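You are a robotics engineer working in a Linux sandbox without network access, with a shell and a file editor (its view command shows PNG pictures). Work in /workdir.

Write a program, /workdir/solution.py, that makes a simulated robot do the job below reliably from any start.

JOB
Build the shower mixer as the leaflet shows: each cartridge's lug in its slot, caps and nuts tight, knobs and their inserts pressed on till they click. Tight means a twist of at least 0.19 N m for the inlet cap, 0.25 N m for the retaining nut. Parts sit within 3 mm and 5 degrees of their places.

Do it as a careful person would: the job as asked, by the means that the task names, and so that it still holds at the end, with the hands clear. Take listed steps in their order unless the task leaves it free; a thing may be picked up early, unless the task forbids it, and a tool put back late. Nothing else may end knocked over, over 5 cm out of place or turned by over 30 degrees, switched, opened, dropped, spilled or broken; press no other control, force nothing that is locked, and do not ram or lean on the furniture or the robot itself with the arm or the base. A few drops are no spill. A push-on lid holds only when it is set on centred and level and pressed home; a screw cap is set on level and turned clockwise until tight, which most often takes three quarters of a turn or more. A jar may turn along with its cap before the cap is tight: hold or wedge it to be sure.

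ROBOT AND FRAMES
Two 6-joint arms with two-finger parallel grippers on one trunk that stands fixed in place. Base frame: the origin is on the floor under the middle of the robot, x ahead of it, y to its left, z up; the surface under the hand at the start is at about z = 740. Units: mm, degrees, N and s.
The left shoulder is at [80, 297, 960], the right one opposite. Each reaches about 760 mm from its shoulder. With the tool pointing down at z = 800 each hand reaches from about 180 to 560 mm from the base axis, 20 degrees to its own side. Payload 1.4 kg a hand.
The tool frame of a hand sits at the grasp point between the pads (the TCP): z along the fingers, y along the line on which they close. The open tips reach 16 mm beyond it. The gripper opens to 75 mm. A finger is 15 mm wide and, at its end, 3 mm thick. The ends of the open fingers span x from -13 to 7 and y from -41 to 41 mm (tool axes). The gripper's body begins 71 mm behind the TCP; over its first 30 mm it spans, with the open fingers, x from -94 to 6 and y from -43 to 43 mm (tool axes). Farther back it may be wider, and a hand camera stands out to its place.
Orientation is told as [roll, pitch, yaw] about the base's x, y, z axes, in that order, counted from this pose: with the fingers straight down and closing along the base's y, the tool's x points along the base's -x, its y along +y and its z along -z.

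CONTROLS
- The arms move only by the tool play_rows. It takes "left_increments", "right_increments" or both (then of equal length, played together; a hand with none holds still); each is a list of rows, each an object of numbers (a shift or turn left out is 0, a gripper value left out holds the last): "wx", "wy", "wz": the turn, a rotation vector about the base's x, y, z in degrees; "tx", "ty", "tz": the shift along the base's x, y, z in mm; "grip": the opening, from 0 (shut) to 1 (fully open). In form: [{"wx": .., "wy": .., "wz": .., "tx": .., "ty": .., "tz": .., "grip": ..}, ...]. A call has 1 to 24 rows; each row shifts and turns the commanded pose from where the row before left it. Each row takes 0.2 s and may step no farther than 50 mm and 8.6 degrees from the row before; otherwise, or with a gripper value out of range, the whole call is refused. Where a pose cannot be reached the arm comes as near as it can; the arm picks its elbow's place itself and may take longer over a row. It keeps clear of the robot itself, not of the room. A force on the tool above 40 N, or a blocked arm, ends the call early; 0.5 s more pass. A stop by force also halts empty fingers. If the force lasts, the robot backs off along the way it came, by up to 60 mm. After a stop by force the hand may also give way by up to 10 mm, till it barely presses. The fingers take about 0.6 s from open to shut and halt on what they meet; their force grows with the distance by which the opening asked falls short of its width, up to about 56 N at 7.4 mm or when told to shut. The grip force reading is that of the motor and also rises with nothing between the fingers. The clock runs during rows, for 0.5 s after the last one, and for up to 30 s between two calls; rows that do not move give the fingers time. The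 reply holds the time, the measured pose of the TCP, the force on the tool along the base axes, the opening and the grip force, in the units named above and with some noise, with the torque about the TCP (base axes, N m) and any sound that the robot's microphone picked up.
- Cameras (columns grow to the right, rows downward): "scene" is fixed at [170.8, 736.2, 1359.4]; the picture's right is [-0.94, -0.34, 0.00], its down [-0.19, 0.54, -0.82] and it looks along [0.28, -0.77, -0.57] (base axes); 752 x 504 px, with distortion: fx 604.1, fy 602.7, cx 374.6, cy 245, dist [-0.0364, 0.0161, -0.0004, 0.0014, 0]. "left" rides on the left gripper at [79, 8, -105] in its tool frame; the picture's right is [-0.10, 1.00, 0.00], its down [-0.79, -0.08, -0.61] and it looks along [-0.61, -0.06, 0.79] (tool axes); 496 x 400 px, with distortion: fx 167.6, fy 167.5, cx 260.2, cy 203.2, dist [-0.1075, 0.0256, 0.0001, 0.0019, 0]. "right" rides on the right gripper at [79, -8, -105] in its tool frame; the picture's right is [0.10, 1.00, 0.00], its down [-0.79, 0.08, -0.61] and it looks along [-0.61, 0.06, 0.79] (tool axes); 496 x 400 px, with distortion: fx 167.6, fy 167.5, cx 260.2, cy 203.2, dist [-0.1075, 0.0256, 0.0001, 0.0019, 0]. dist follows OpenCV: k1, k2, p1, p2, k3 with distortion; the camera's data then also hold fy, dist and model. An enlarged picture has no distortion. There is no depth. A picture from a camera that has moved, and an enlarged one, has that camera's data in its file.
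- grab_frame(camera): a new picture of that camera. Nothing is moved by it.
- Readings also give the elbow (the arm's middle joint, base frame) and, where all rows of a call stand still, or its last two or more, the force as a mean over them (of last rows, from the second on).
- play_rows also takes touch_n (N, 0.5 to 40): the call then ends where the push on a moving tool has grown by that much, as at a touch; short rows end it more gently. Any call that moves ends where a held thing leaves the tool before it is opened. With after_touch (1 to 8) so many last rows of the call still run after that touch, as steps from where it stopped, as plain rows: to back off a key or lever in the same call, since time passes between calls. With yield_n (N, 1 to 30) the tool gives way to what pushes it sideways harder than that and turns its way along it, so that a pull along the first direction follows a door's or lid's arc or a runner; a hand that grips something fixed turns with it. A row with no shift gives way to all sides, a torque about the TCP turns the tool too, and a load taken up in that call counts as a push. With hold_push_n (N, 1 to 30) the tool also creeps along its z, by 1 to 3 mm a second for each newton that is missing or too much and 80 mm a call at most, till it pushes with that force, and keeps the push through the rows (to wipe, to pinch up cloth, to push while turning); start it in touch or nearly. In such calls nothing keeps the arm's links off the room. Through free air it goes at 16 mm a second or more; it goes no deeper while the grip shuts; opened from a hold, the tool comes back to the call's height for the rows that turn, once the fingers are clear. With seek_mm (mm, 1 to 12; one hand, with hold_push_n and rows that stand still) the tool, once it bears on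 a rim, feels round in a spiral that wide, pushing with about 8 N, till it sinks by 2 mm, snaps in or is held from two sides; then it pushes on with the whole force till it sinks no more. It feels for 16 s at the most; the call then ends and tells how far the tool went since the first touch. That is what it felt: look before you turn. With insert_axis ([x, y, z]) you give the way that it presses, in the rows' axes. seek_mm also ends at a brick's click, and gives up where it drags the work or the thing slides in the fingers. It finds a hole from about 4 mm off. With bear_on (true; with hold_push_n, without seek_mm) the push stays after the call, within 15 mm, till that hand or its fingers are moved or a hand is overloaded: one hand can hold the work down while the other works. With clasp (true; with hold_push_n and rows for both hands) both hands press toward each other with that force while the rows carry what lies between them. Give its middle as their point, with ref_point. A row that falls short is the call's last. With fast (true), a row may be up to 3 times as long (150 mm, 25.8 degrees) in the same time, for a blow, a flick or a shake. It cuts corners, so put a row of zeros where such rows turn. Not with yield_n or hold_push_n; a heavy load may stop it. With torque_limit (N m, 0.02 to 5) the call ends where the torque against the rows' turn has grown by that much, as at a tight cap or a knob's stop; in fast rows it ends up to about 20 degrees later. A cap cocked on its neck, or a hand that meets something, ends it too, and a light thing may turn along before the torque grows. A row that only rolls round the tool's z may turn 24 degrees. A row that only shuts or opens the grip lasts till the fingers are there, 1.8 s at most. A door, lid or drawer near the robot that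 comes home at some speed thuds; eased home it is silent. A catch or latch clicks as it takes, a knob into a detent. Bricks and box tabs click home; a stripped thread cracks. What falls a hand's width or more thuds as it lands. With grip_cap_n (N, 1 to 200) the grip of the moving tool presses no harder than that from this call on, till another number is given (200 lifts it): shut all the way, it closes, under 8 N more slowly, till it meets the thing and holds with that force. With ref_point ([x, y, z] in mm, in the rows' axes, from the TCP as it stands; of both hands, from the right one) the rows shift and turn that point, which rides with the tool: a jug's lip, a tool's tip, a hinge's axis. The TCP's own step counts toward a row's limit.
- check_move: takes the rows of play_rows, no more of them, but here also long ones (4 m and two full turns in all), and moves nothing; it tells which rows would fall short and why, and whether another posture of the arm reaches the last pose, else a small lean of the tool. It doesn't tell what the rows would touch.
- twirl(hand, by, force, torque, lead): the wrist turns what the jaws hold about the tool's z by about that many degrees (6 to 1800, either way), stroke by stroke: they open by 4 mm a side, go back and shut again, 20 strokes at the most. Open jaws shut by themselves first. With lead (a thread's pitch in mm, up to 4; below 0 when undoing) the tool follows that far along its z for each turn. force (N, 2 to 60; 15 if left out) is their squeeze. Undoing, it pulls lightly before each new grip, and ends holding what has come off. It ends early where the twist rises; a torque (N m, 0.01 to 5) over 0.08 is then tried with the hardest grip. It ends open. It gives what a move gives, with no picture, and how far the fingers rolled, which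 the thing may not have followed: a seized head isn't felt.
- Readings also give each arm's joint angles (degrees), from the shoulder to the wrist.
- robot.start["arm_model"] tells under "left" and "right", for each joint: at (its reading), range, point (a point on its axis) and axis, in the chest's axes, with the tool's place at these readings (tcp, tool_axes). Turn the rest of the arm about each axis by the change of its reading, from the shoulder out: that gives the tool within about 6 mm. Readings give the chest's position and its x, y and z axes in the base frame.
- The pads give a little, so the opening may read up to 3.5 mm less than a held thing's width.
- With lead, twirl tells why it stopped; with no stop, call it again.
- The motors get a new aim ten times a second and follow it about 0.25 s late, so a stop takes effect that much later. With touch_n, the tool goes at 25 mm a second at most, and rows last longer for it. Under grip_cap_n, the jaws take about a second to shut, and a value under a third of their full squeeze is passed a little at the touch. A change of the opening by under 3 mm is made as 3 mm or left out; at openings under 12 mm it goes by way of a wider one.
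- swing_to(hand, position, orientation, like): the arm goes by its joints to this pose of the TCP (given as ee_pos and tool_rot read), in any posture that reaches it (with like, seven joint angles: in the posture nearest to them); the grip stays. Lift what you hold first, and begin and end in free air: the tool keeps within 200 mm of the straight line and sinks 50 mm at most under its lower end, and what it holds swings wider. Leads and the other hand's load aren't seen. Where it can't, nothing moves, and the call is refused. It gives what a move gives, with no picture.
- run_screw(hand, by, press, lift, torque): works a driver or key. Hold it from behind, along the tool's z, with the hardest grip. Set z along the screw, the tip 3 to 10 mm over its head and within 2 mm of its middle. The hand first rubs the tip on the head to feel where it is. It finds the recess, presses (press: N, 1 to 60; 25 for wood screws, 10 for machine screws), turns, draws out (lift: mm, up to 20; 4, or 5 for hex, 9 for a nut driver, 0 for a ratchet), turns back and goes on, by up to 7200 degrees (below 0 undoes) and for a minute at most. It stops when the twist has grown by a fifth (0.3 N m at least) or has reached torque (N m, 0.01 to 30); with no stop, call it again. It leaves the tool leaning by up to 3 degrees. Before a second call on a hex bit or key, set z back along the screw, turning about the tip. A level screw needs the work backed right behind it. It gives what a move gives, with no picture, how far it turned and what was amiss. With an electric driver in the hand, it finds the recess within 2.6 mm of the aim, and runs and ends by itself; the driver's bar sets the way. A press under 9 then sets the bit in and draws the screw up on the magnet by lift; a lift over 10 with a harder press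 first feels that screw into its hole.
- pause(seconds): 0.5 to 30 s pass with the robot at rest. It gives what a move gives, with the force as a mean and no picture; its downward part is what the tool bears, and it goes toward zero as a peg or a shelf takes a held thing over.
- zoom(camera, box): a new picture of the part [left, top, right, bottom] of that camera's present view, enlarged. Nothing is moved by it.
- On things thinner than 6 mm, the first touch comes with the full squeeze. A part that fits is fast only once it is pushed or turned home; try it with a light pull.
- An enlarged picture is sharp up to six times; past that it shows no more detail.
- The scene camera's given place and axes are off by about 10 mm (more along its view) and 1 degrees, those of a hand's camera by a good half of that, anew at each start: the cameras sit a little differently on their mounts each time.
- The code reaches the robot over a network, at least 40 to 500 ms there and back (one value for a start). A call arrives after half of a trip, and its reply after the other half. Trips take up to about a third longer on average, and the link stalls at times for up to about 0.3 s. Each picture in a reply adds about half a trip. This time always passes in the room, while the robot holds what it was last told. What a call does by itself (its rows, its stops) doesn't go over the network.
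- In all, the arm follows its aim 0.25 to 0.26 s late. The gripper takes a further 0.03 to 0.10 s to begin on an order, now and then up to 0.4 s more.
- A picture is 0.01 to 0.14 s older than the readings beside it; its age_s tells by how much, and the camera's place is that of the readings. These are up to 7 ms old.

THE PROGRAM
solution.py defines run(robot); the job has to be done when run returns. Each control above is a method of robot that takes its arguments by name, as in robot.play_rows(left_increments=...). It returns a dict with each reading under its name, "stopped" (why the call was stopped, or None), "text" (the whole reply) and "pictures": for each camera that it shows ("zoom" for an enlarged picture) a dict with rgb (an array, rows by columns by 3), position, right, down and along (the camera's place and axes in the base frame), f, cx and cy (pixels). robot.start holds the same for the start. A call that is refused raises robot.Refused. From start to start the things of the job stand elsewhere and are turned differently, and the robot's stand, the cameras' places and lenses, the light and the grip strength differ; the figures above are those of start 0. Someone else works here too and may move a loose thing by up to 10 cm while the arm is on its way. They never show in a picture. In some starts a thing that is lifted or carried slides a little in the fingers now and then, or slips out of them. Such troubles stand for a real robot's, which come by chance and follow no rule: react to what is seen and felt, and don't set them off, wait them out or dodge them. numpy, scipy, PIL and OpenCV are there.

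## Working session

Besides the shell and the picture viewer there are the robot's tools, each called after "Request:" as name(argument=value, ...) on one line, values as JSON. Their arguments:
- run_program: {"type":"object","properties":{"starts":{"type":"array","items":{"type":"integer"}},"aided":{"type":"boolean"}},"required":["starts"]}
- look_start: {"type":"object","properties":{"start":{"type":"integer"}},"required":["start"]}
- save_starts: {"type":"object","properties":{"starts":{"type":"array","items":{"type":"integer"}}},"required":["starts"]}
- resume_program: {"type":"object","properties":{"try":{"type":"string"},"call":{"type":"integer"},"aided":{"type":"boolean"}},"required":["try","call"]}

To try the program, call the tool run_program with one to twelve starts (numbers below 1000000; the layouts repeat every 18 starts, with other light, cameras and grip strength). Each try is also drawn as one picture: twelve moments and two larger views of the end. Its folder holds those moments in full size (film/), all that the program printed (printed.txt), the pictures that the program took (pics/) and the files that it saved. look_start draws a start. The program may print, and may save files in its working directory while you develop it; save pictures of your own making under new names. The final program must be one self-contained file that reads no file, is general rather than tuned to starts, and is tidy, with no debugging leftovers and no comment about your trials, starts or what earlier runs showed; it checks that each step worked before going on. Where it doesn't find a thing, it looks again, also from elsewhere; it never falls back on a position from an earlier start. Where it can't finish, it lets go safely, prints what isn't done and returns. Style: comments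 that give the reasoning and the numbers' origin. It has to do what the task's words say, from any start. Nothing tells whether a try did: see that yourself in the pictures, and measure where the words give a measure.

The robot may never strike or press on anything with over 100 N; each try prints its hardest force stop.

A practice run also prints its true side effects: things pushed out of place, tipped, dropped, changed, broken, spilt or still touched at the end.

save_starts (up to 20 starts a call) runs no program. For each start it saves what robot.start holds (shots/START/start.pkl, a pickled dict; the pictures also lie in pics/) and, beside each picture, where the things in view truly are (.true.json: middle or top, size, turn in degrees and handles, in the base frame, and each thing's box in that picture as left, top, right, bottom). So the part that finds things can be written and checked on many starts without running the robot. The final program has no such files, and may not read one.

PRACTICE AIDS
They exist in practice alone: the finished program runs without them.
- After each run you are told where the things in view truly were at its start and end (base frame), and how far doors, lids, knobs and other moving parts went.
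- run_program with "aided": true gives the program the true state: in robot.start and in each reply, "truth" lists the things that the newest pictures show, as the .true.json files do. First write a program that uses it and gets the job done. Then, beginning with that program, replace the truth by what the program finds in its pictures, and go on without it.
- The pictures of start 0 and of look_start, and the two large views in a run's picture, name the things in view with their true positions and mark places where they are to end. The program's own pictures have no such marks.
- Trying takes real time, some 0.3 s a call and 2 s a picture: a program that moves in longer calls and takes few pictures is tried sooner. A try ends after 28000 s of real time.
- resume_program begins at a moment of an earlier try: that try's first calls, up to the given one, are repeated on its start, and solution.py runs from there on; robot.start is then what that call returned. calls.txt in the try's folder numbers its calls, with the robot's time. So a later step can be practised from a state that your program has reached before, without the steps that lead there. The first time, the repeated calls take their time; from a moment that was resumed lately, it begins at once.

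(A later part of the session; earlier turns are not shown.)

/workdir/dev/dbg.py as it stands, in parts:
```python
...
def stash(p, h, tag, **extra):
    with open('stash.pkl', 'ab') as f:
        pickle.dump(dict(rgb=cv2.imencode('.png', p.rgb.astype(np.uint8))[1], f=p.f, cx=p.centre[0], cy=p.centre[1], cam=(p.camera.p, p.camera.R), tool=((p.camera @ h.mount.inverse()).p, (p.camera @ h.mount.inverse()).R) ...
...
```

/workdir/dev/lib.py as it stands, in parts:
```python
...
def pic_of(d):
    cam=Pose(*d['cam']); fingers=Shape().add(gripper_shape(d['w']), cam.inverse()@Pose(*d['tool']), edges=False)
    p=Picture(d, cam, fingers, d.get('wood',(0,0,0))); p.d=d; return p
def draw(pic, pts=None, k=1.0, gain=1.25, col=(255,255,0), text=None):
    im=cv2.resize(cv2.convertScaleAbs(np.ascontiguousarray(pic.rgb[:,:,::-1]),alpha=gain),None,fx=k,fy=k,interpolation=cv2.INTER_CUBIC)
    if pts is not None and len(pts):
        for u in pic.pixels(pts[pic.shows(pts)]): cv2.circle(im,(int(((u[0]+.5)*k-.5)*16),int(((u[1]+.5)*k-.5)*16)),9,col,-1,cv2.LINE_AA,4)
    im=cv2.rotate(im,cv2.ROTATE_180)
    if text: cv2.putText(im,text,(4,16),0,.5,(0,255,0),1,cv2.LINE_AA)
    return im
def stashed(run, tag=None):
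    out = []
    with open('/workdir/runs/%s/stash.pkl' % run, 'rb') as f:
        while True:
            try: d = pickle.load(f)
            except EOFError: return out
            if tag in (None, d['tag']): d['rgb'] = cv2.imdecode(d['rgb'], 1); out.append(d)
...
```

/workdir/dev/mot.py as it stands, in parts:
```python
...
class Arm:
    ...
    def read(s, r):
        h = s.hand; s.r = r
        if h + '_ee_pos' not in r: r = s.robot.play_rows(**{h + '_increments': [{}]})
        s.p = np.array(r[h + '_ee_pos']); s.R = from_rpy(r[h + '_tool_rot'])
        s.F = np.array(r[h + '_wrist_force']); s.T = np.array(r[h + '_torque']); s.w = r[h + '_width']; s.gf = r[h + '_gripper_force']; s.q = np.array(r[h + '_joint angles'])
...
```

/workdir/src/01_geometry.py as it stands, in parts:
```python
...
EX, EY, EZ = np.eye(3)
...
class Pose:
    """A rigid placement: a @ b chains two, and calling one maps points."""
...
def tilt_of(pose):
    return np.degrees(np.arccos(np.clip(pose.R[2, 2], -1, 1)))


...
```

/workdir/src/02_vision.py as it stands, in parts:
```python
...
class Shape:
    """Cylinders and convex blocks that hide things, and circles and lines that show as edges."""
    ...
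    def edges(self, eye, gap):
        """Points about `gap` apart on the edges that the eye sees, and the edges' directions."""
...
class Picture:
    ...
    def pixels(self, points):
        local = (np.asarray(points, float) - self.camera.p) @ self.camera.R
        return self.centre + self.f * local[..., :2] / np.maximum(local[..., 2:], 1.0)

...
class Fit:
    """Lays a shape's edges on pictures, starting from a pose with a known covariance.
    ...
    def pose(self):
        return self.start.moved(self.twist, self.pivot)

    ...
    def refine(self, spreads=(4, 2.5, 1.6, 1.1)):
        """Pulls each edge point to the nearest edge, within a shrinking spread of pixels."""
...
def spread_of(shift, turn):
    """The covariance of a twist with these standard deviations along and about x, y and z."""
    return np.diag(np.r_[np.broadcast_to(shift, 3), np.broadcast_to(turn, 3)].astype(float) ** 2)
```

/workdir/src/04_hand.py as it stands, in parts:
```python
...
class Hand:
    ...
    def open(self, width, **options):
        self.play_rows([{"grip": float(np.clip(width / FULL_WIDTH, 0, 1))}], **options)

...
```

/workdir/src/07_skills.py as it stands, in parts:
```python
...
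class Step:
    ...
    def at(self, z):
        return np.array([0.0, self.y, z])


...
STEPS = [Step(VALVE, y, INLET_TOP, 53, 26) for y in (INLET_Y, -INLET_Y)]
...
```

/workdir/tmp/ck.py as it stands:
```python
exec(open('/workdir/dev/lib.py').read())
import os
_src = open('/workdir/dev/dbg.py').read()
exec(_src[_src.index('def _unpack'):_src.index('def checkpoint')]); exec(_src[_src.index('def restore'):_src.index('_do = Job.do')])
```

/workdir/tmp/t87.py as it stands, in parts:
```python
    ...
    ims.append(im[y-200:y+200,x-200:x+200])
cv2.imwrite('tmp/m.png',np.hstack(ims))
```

```bash
cd /workdir; for r in runs/0[4-7]*; do for s in 2 3; do awk "/=== STEP $s /,/=== STEP $((s+1)) /" $r/log.txt 2>/dev/null | grep -a " depth.*T \[" | tail -1 | cut -c1-110 | sed "s/^/$(basename $r) $s/"; done; done | awk '{$3="";$4="";$5="";$6=""; print}' | head -60; python3 - <<'E'
import pickle,glob
exec(open('/workdir/tmp/ck.py').read())
import collections
for f in sorted(glob.glob('runs/0[56]*/stash.pkl')):
    run=f.split('/')[1]; out={}
    with open(f,'rb') as h:
        while True:
            try: d=pickle.load(h)
            except Exception: break
            if d['tag']=='inspect' and d.get('all'):
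                for t in d['all']:
                    if t['foot_top_z'][0]>760: out.setdefault((t['name'],t['centre'][1]//20),[]).append((d['step'],t['tilt']))
    s={k[0]+str(k[1]):v for k,v in out.items() if max(x[1] for x in v)>=3}
    if out: print(run,{k:(v[0],v[-1]) for k,v in s.items()})
E
```

```text
045_start0 2     42.5] T [570, 134, 40.0]/28.0/8
045_start0 3     42.0] T [570, 134, 40.0]/28.0/8 [570, -54, 41.0]/-34.0/3
045_start1 2     42.0] T [520, 83, 41.0]/133.0/0
045_start1 3     43.0] T [520, -104, 41.0]/-175.0/8 [520, 83, 41.0]/133.0/0
045_start2 2     43.5] T [570, 134, 41.0]/119.0/170
054_start0 2     42.0] T [570, 134, 41.0]/52.0/1
054_start0 3     42.0] T [570, 134, 41.0]/52.0/1 [570, -54, 41.0]/-15.0/0
054_start1 2     42.0] T [520, 84, 41.0]/65.0/0
054_start1 3     42.0] T [520, -104, 41.0]/-165.0/0 [520, 84, 41.0]/65.0/0
054_start2 2     41.5] T [570, 134, 41.0]/45.0/0
054_start2 3     42.0] T [570, 134, 41.0]/45.0/0 [570, -54, 41.0]/-106.0/180
054_start3 2     41.5] T [569, 133, 41.0]/-82.0/1
054_start3 3     42.0] T [570, -54, 41.0]/110.0/0 [569, 133, 41.0]/-82.0/1
054_start4 2     42.5] T [571, 134, 41.0]/-48.0/0
054_start4 3     42.0] T [571, 134, 41.0]/-48.0/0 [570, -54, 41.0]/-167.0/0
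054_start5 2     42.5] T [570, 34, 41.0]/-172.0/1
054_start5 3     42.5] T [570, -154, 41.0]/36.0/5 [570, 34, 41.0]/-172.0/1
055_start13 2     42.0] T [570, 134, 41.0]/-18.0/0
055_start13 3     42.0] T [570, 134, 41.0]/-18.0/0 [570, -54, 41.0]/-24.0/0
055_start14 2     42.5] T [521, 34, 41.0]/112.0/1
055_start14 3     [520, -153, 26.0]/-71.0/0 [521, 34, 41.0]/112.0/1
055_start15 2     41.5] T [520, 185, 41.0]/82.0/0
055_start15 3     42.0] T [520, -4, 41.0]/131.0/0 [520, 185, 41.0]/82.0/0
055_start16 2     42.0] T [520, 83, 41.0]/-111.0/0
055_start16 3     42.5] T [520, 83, 41.0]/-111.0/0 [520, -104, 42.0]/5.0/4
055_start17 2     42.0] T [520, 84, 41.0]/-137.0/0
055_start17 3     42.0] T [520, 84, 41.0]/-137.0/0 [520, -104, 41.0]/-52.0/1
055_start6 3     41.0] T [519, -4, 41.0]/169.0/0
055_start7 2     42.0] T [520, 84, 41.0]/-70.0/0
055_start7 3     42.0] T [520, 84, 41.0]/-70.0/0 [520, -104, 41.0]/69.0/0
055_start9 2     42.0] T [520, 84, 41.0]/69.0/0
055_start9 3     42.5] T [520, -104, 42.0]/-83.0/1 [520, 84, 41.0]/69.0/0
073_start43 3     42.5] T [520, 84, 42.0]/-68.0/2 [520, -104, 41.0]/94.0/6
054_start0 {}
054_start1 {}
054_start2 {'inlet filter-3.0': ((3, 180), (17, 180)), 'thermostatic cartridge3.0': ((6, 0), (17, 3)), 'diverter cartridge0.0': ((7, 0), (17, 0)), 'temperature stop ring3.0': ((10, 2), (17, 3)), 'temperature knob3.0': ((14, 3), (17, 3))}
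054_start3 {'diverter cartridge0.0': ((7, 1), (17, 0))}
054_start4 {}
054_start5 {'inlet filter-8.0': ((3, 5), (17, 5))}
055_start11 {'diverter cartridge-1.0': ((7, 105), (9, 106))}
055_start13 {'diverter cartridge-1.0': ((7, 78), (11, 65)), 'face plate1.0': ((13, 3), (17, 9)), 'face plate-21.0': ((15, 15), (15, 15)), 'face plate0.0': ((15, 6), (17, 8)), 'face plate-20.0': ((16, 15), (16, 15))}
055_start14 {}
055_start15 {'diverter cartridge2.0': ((7, 1), (7, 5))}
055_start16 {'inlet filter-6.0': ((3, 5), (17, 3)), 'thermostatic cartridge1.0': ((6, 0), (17, 0))}
055_start17 {}
055_start6 {}
055_start7 {}
055_start9 {}
```

```bash
cd /workdir; ls dev/exp_*; cat dev/exp_$(ls -t dev | grep exp_ | head -1 | sed 's/exp_//') | head -20; tail -2 runs/073_start43/calls.txt | cut -c1-150; cat > tmp/t89.py <<'E'
exec(open('/workdir/tmp/ck.py').read())
TOP=Shape(); TOP.circles+=[(13.65*EZ,EZ,6.4)]
TOP2=Shape(); TOP2.circles+=[(13.65*EZ,EZ,6.4),(12.6*EZ,EZ,7.9)]
ims=[]
for f in sorted(glob.glob('runs/0[4-7]*/stash.pkl')):
    run=f.split('/')[1]
    if run[:3] not in ('045','054','055','073'): continue
    last={}
    for d in stashed(run,'inspect'):
        if d['step'] in (2,3): last[d['step']]=d
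    for k,d in last.items():
        step=STEPS[k]; ts=[t for t in d.get('all',[]) if t['name']=='inlet filter' and 779<t['foot_top_z'][0]<785]
        if not ts: continue
        t=(max if k==2 else min)(ts,key=lambda t:t['centre'][1]); pic=pic_of(d); out=[]
        for sh in (TOP,TOP2):
            fit=Fit([pic],sh,Pose(step.at(step.seat)),spread_of((0.3,0.3,0.4),(5,5,0.1)),step.at(step.seat+7)).refine((2.5,1.6,1.1))
            out.append('%.2f %s t%.1f'%(fit.support,fit.twist[:5],tilt_of(fit.pose)))
        print(run,k,t['tilt'],*out)
        if t['tilt'] in (4,5,6,8) or len(ims)<2:
            u=(pic.size-1-pic.pixels(step.at(55))); pts=fit.pose(sh.edges(EZ*999,1)[0]); im=np.pad(draw(pic,pts,k=3,gain=1.1),((300,300),(300,300),(0,0))); x,y=(3*u).astype(int)+300
            im=im[y-120:y+120,x-140:x+140].copy(); cv2.putText(im,str(t['tilt']),(4,22),0,.8,(0,255,0),2); ims.append(im)
cv2.imwrite('tmp/m.png',np.hstack(ims[:5]))
E
python3 tmp/t89.py
```

```text
dev/exp_body.py
dev/exp_cal.py
dev/exp_cal2.py
dev/exp_cal3.py
dev/exp_filter.py
dev/exp_hand.py
dev/exp_hold.py
dev/exp_ik.py
dev/exp_ring.py
dev/exp_steer.py
dev/exp_sweep.py
dev/exp_tumble.py

def dev_run(robot):
    robot = spy(robot); job = Job(robot); h = job.hands[0]; out = []
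    h.open(42)
    for yaw, lean in ((0, 0), (-80, 0), (-110, 40), (-20, 50), (-150, 0), (20, 0)):
        goal = Pose((330, 300, 240), tool_axes(yaw, lean))
        try: h.go(goal)
        except Trouble: pass
        sc = robot.start['pictures']['scene']; cam = camera_of(sc)
        c = cam.inverse()(h.reading((-30, 0, -70))); u = sc['f'] * c[:2] / c[2] + (sc['cx'], sc['cy'])
        u = np.clip(u, (150, 100), (600, 400))
        d = robot.zoom(camera='scene', box=[int(u[0] - 150), int(u[1] - 100), int(u[0] + 150), int(u[1] + 100)])['pictures']['zoom']
        out.append((dict(d), h.reading.p, h.reading.R, h.width))
    pickle.dump(out, open('hand.pkl', 'wb'))
228 327.2 s play_rows
229 327.2 s zoom
045_start0 2 8 0.58 [  0.77  -0.14   2.06  -7.38 -15.12] t16.8 0.72 [ 0.74 -0.17  1.77 -6.27 -8.48] t10.5
045_start0 3 3 0.57 [ 0.7  -0.28  1.45  7.46 -6.09] t9.6 0.64 [ 0.47  0.03  1.2   4.96 -6.36] t8.1
045_start1 2 0 0.64 [  0.22  -0.46   1.38  -3.85 -11.67] t12.3 0.67 [ 0.14 -0.73  1.38 -5.67 -8.97] t10.6
045_start1 3 8 0.53 [  0.47   0.92   2.2    5.6  -16.46] t17.4 0.60 [  0.7   -0.01   2.11   3.69 -14.5 ] t15.0
045_start2 2 170 0.40 [-1.23 -0.78 -1.86  0.19 10.18] t10.2 0.58 [  0.56  -0.19   2.25  -1.54 -13.67] t13.8
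054_start0 2 1 0.68 [  0.51  -0.28   1.69  -7.76 -14.44] t16.4 0.70 [  0.66  -0.3    1.79  -5.81 -14.67] t15.8
054_start0 3 0 0.58 [  0.77  -0.37   1.25   5.89 -10.69] t12.2 0.62 [  1.    -0.62   1.53   3.34 -13.46] t13.9
054_start1 2 0 0.66 [  0.31   0.15   1.15   4.59 -10.6 ] t11.5 0.69 [  0.15   0.42   1.32   7.14 -10.49] t12.7
054_start1 3 0 0.70 [  0.58   0.03   1.66   3.95 -13.7 ] t14.3 0.71 [  0.69   0.1    1.79   3.95 -13.9 ] t14.4
054_start2 2 0 0.62 [  0.17   0.26   1.09   0.44 -11.04] t11.0 0.64 [ 0.07  0.48  0.76  2.62 -6.53] t7.0
054_start2 3 180 0.65 [ 0.32 -0.06  1.47  5.92 -9.56] t11.2 0.65 [ 0.26  0.18  1.75  7.55 -9.6 ] t12.2
054_start3 2 1 0.68 [  0.04  -0.39   1.05  -2.5  -10.89] t11.2 0.67 [-0.04 -0.33  0.79 -0.61 -5.74] t5.8
054_start3 3 0 0.66 [  0.48   0.01   1.54   4.93 -11.28] t12.3 0.70 [ 0.54  0.34  1.62  7.24 -9.66] t12.1
054_start4 2 0 0.67 [  0.45  -0.12   1.75  -3.   -13.29] t13.6 0.67 [  0.74   0.35   1.72   0.41 -12.79] t12.8
054_start4 3 0 0.65 [  0.71  -0.05   1.64   7.62 -10.96] t13.3 0.72 [  0.9   -0.1    1.74   7.71 -10.28] t12.9
054_start5 2 1 0.64 [  0.43  -0.55   2.    -8.81 -14.49] t17.0 0.69 [  0.64  -0.27   1.99  -9.12 -13.46] t16.3
054_start5 3 5 0.62 [  0.7   -0.26   1.82   5.78 -13.51] t14.7 0.67 [  0.71  -0.15   1.83   5.91 -12.11] t13.5
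055_start13 2 0 0.64 [  0.6    0.27   1.52  -5.37 -13.25] t14.3 0.66 [  0.84   0.66   1.58  -2.25 -12.21] t12.4
055_start13 3 0 0.58 [ 0.5  -0.02  1.28  8.   -9.57] t12.5 0.66 [ 0.42 -0.12  0.99  5.37 -6.4 ] t8.4
055_start14 2 1 0.64 [  0.45  -0.19   1.87  -5.42 -13.28] t14.3 0.67 [ 0.53 -0.23  1.63 -6.39 -8.92] t11.0
055_start14 3 1 0.63 [-0.95  0.06 -1.68 -1.07  2.21] t2.5 0.67 [-0.9  -0.24 -1.86 -0.66  8.13] t8.2
055_start15 2 0 0.62 [  0.4    0.61   1.3   -2.91 -12.12] t12.5 0.65 [ 0.44  1.05  1.14  3.41 -8.38] t9.0
055_start15 3 0 0.68 [  0.41   0.     1.2   -7.09 -10.23] t12.4 0.69 [  0.71   0.1    1.31  -6.19 -10.68] t12.3
055_start16 2 0 0.62 [  0.1   -0.49   1.2   -4.24 -10.88] t11.7 0.67 [ 0.01 -0.53  1.02 -3.46 -6.27] t7.2
055_start16 3 4 0.56 [  0.61   0.12   1.94   9.96 -12.52] t16.0 0.64 [  0.57   0.16   1.84   8.59 -10.87] t13.9
055_start17 2 0 0.62 [  0.48  -0.06   1.38  -3.92 -13.12] t13.7 0.65 [  0.52  -0.25   1.55  -6.04 -10.84] t12.4
055_start17 3 1 0.64 [  0.53  -0.06   1.43   4.54 -15.11] t15.8 0.67 [  0.73   0.23   1.53   7.31 -10.86] t13.1
055_start6 3 0 0.74 [-0.19 -0.51  0.75 -8.83 -6.76] t11.1 0.72 [-0.37 -0.43  0.42 -5.2  -2.47] t5.8
055_start7 2 0 0.71 [  0.49   0.16   1.41  -5.32 -12.96] t14.0 0.70 [ 0.34  0.36  1.11 -1.21 -8.62] t8.7
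055_start7 3 0 0.64 [  0.5   -0.38   1.26   4.01 -13.37] t14.0 0.67 [ 0.42 -0.61  1.02 -0.48 -7.81] t7.8
055_start9 2 0 0.60 [  0.44  -0.12   1.28  -7.34 -10.32] t12.7 0.65 [  0.79   0.     1.46  -5.66 -10.76] t12.2
055_start9 3 1 0.58 [  0.64   0.23   1.93   9.74 -16.26] t18.9 0.67 [ 0.48  0.47  1.72  7.42 -9.54] t12.1
073_start43 3 6 0.65 [  0.79  -0.17   2.16   8.17 -14.83] t16.9 0.69 [  0.7   -0.23   1.93   5.97 -12.47] t13.8
```

View /workdir/tmp/m.png

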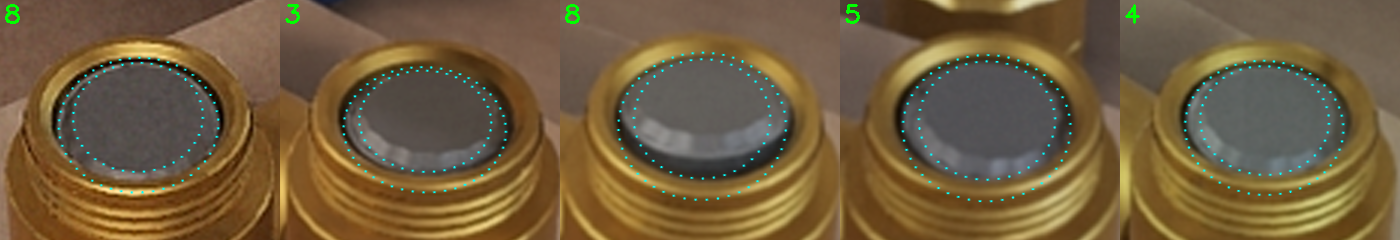

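```bash
cd /workdir; ls; wc -l src/*; cat dev/build.sh; ls dev
```

```text
__pycache__
dev
old
pics
runs
shots
solution.py
src
start0
tmp
   147 src/01_geometry.py
   331 src/02_vision.py
   176 src/03_models.py
   411 src/04_hand.py
   226 src/05_survey.py
   417 src/06_bench.py
   528 src/07_skills.py
   210 src/08_job.py
  2446 total
#!/bin/bash
# dev build: build.sh [checkpoints...]; final build: build.sh final. EXP=name adds dev/exp_name.py
cd /workdir
if [ "$1" = final ]; then cat src/0*.py | grep -v '#D$' > solution.py
else cat src/0*.py dev/dbg.py > solution.py; [ -n "$EXP" ] && cat dev/exp_$EXP.py >> solution.py
  r=""; for a in "$@"; do r="$r /workdir/$a"; done; echo "RESUME = '$r'" >> solution.py; fi
python3 -m py_compile solution.py && echo built
base.py
build.sh
bundle.py
c1.py
dbg.py
e1.py
e2.py
e3.py
e4.py
e5.py
e6.py
edge.py
edit.py
ends.py
exp_body.py
exp_cal.py
exp_cal2.py
exp_cal3.py
exp_filter.py
exp_hand.py
exp_hold.py
exp_ik.py
exp_ring.py
exp_steer.py
exp_sweep.py
exp_tumble.py
kin.py
lg.sh
lib.py
m1.py
m10.py
m11.py
m12.py
m13.py
m14.py
m2.py
m3.py
m4.py
m5.py
m6.py
m7.py
m8.py
m9.py
mk.sh
mont.py
mot.py
ov.sh
show.py
show.sh
st.sh
sw.sh
tl.sh
x.py
```

```bash
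cd /workdir; cat src/08_job.py
```

```text
# ---------------------------------------------------------------------------------------------
# The job.
# ---------------------------------------------------------------------------------------------

class Job(Fitter):
    """The leaflet's steps, each checked by a look and repeated or mended till it is right."""

    @staticmethod
    def in_the_inlet(picture, step):
        """Finds a valve or filter, which has sunk too far to show edges, by the brass it hides."""
        eye, best, found = picture.camera.p, 0.03 if step.kind is VALVE else 0.33, None
        mouth = np.mgrid[-11:11:0.4, -11:11:0.4, 0:1].reshape(3, -1).T
        radii = np.linalg.norm(mouth, axis=1)
        mouth, radii = mouth[radii < 10.4] + step.at(INLET_TOP), radii[radii < 10.4]
        plastic = picture.tints_at(mouth)[:, :2].sum(1) < 0.1       # brass is far redder than blue
        ends = mouth + 0.3 * (mouth - eye) * (radii < INLET_BORE)[:, None]      # on down the bore
        for z in np.arange(step.seat - 1, INLET_TOP, 0.5):
            part = Part(step.kind, Pose(step.at(z)))
            score = np.sum(2.0 * plastic[shape_of([part]).hides(ends, eye)] - 1) / len(mouth)
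            if score > best:
                # The dark gap round it makes it seem a millimetre higher than it is.
                best, found = score, Part(step.kind, Pose(step.at(z - 1)))
        log(' depth', best, found and found.pose.p, truth(step))  #D
        return found

    def inspect(self, step):
        """Looks how the part sits on its place. Gives it, or None if it is not there."""
        nearer = self.nearer_hand(step.at(0))
        first = nearer if step.kind is VALVE else self.busy or nearer
        return self.look_on(first, step, 0) or self.look_on(nearer, step, 25 * nearer.outward)

    def look_on(self, hand, step, turn):
        """One look at a place, from `turn` degrees aside. Gives the part that is seen there."""
        kind = step.kind
        top = max(step.seat + kind.height, STEM_TOP) + 15
        if abs(step.y) == INLET_Y:
            top = step.rim + kind.height
        # Only a view within about 35 degrees of the upright sees down to a seated valve.
        height, lean = (240, 35) if kind is VALVE else (top + 15, 28)
        hand.open(max(kind.opening, 45))
        self.travel(hand, hand.within_reach(
            grasp_pose(step.at(0), height, hand.heading(step.at(0)) + turn, lean)))
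        swept = shape_of([Part(kind, Pose(step.at(z))) for z in (step.seat, step.rim)], edges=False)
        picture = self.fix(hand, self.surroundings(step.at(step.seat + 15), kind)
                           + (kind in (THERMOSTAT, DIVERTER, VALVE)) * 25 * EZ,
                           None if kind in (VALVE, FILTER) else swept)
        stash(picture, hand, 'inspect', step=STEPS.index(step), truth=truth(step), fitted=[(p.pose.p, p.pose.R) for p in self.fitted])  #D
        if kind in (VALVE, FILTER):
            return self.in_the_inlet(picture, step)
        mixer, best = self.mixer(), (0.0, None)
        aside, tilt = (0.25, 0.3) if kind in LUG_TOP else (0.4, 3)      # a bore guides a cartridge
        play = spread_of((aside, aside, 2), (tilt, tilt, 0.5))
        for z in np.linspace(step.seat, step.rim, int((step.rim - step.seat) / 4) + 2):
            fit = Fit([picture], kind.shape, Pose(step.at(z)), play,
                      step.at(z + kind.height / 2), mixer).search().refine()
            part = Part(kind, fit.pose)
            # A cartridge's patch of colour is down in its bore, a sleeve's behind the stem.
            hidden = kind in (THERMOSTAT, DIVERTER, SLEEVE)
            colour = 1 if hidden else colour_match(picture, part, mixer)
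            if fit.support * colour > best[0]:
                best = (fit.support * colour, part)
        log(' inspect', best[0], best[1] and best[1].pose.p - step.at(step.seat), best[1] and tilt_of(best[1].pose), truth(step))  #D
        snap(picture, [(kind.shape, best[1].pose)] if best[1] else [], 'inspect %.2f' % best[0])  #D
        return best[1] if best[0] > SURE else None

    def nudge(self, step, part, force):
        """Pushes down, with the shut fingers, a loosely fitting part that has stuck on its way."""
        kind = step.kind
        points = corners_of((0, -70, 9), (0, 70, 9)) if kind is PLATE else kind.patch
        points = part.pose(kind.patch * (2.1, 2.1, 1) if kind is SLEEVE else points)
        point, over = points[points[:, 2].argmax()], 4
        if kind in (VALVE, FILTER):     # from as high as it can stand, to flush with the rim
            point, over = step.at(INLET_TOP), kind.height + 2
        hand = self.touch(point, over)
        turns = np.r_[0:-16:-3, -15:16:3] * (kind in (VALVE, FILTER))
        poses = [hand.tool.moved(np.r_[0, 0, 0, 0, 0, turn], point) for turn in turns]
        hand.push(poses, force, point)
        self.rise(hand, 30)

    def click_home(self, step, part):
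        """Presses on top of a knob or insert, where no finger can be caught under it."""
        point = part.pose(step.kind.height * EZ)
        hand = self.touch(point, 4, 26 * (step.kind in (HEAT_KNOB, FLOW_KNOB)))
        hand.clicked, pose = False, hand.tool
        for force in PUSHES[1:]:
            hand.push([pose.shifted(-k * EZ) for k in range(5)], force, point)
            log(' tip push', force, hand.tool(TIP_EDGES[0]) - point, hand.force, hand.clicked, truth(step))  #D
            if hand.clicked:
                break
        self.rise(hand, 30)

    def bring(self, step):
        """Fetches a part and sets it on. Tells whether it clicked."""
        move = self.fetch(step)
        hand, kind = move.hand, step.kind
        hand.clicked = False
        centre = self.set_on(hand, step, move.last)
        if kind in LUG_TOP:
            # Only so deep that its first seal holds it. Each newton too many takes the soft arm
            # 6 mm further, and the lug is to stay clear of the rim.
            self.press(hand, step, centre, 50, range(6, 27, 2))
        elif kind in CLICKING and not hand.clicked:
            self.press(hand, step, centre, step.seat, PUSHES[:4])
        elif step.twist:
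            # The thread is started before the fingers let go.
            self.swing(hand, centre + (step.rim - 8) * EZ, move.last - 25, rest=1, torque_limit=0.3)
            log(' started', hand.load_pose.p - centre, truth(step))  #D
        elif kind in (VALVE, FILTER):
            self.drop_in(hand, kind)
        elif kind in (RING, SLEEVE):
            self.lower(hand, step, centre)
        top = hand.load_pose.p[2] + kind.height
        self.unfinished = [Part(kind, hand.load_pose)]
        self.let_go(hand, kind, max(top, STEM_TOP) if abs(step.y) < 50 else top)
        return kind in CLICKING and hand.clicked

    def finish(self, step, part, pushes):
        """Works on a part that is on its place but not yet home. Tells whether it is made fast."""
        if step.twist:
            return self.tighten(step, part)
        if step.kind in CLICKING:
            self.click_home(step, part)     # what does not click at that push is home already
        elif step.kind in LUG_TOP:
            self.seat_cartridge(step, part)
        else:
            self.nudge(step, part, min(4 + 5 * pushes, 14))
        return step.kind in CLICKING

    def recover(self):
        """Gets the working hand empty and clear after a trouble."""
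        hand = self.busy
        if hand.load and hand.width > hand.load.kind.width - 5:
            self.rise(hand, 45)
            self.put_down(hand, hand.load.pose.p, hand.taken)
        else:
            hand.load = None
            hand.open(hand.width + 16)
            self.rise(hand, 50)

    @staticmethod
    def is_home(step, part, pushes):
        """Parts look 1 to 2 mm higher than they are, and of a seated valve little shows.

        With each push that a part has withstood, such an error is the likelier reason. A filter
        that still stands proud is left to its cap, which gets home only by pressing it to within
        1.5 mm of its seat.
        """
        if step.kind is FILTER and pushes >= 3:
            return True
        slack = 12 if step.kind is VALVE else 2.6 + 0.5 * min(pushes, 2)
        return part.pose.p[2] < step.seat + slack and tilt_of(part.pose) < 4

    def do(self, step):
        """Works at a step till a look shows the part home, and it has clicked or is tight."""
        part, fast, upset, pushes, reason = None, False, False, 0, "it did not go home"
        for _ in range(12):
            if _ == 8: return give_up(self, step, part)  #D
            try:
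                if upset:
                    self.recover()
                elif part:
                    fast, pushes = self.finish(step, part, pushes), pushes + 1
                else:
                    fast, pushes = self.bring(step), 0
                part, upset = self.inspect(step), False
                self.unfinished = [part] if part else []
            except Trouble as trouble:
                log('TROUBLE', trouble, truth(step))  #D
                reason, upset = str(trouble), True
                continue
            loose_fit = not step.twist and step.kind not in CLICKING
            if part and (fast or loose_fit) and self.is_home(step, part, pushes):
                self.fitted.append(self.unfinished.pop())
                return
        raise Hopeless(reason)

    def survey(self):
        """Finds the body, the leaflet and the loose parts."""
        pictures = [picture for hand in self.get_ready() for picture in self.scan(hand)]
        self.leaflet = find_leaflet(pictures)
        self.take_stock(pictures)

    def build(self):
        self.survey()
        for step in STEPS:
            if step in STEPS[:len(self.fitted)]: continue  #D
            checkpoint(self)  #D
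            if step.kind is THERMOSTAT:
                self.clear_behind()
            self.do(step)
        self.park(self.busy)

    def break_off(self):
        """Sets down what is held and takes the hand away, as far as that can still be done."""
        for action in (self.recover, lambda: self.park(self.busy)):
            with suppress(Trouble):
                if self.busy:
                    action()


def run(robot):
    return dev_run(robot)  #D
    job = Job(robot)
    try:
        job.build()
        print("The mixer is built.")
    except Exception as trouble:    # whatever it was, the hands are to end empty and clear
        job.break_off()
        left = ", ".join(step.kind.name for step in STEPS[len(job.fitted):])
        print(f"Stopped: {trouble}. Not fitted: {left or 'nothing'}.")
```

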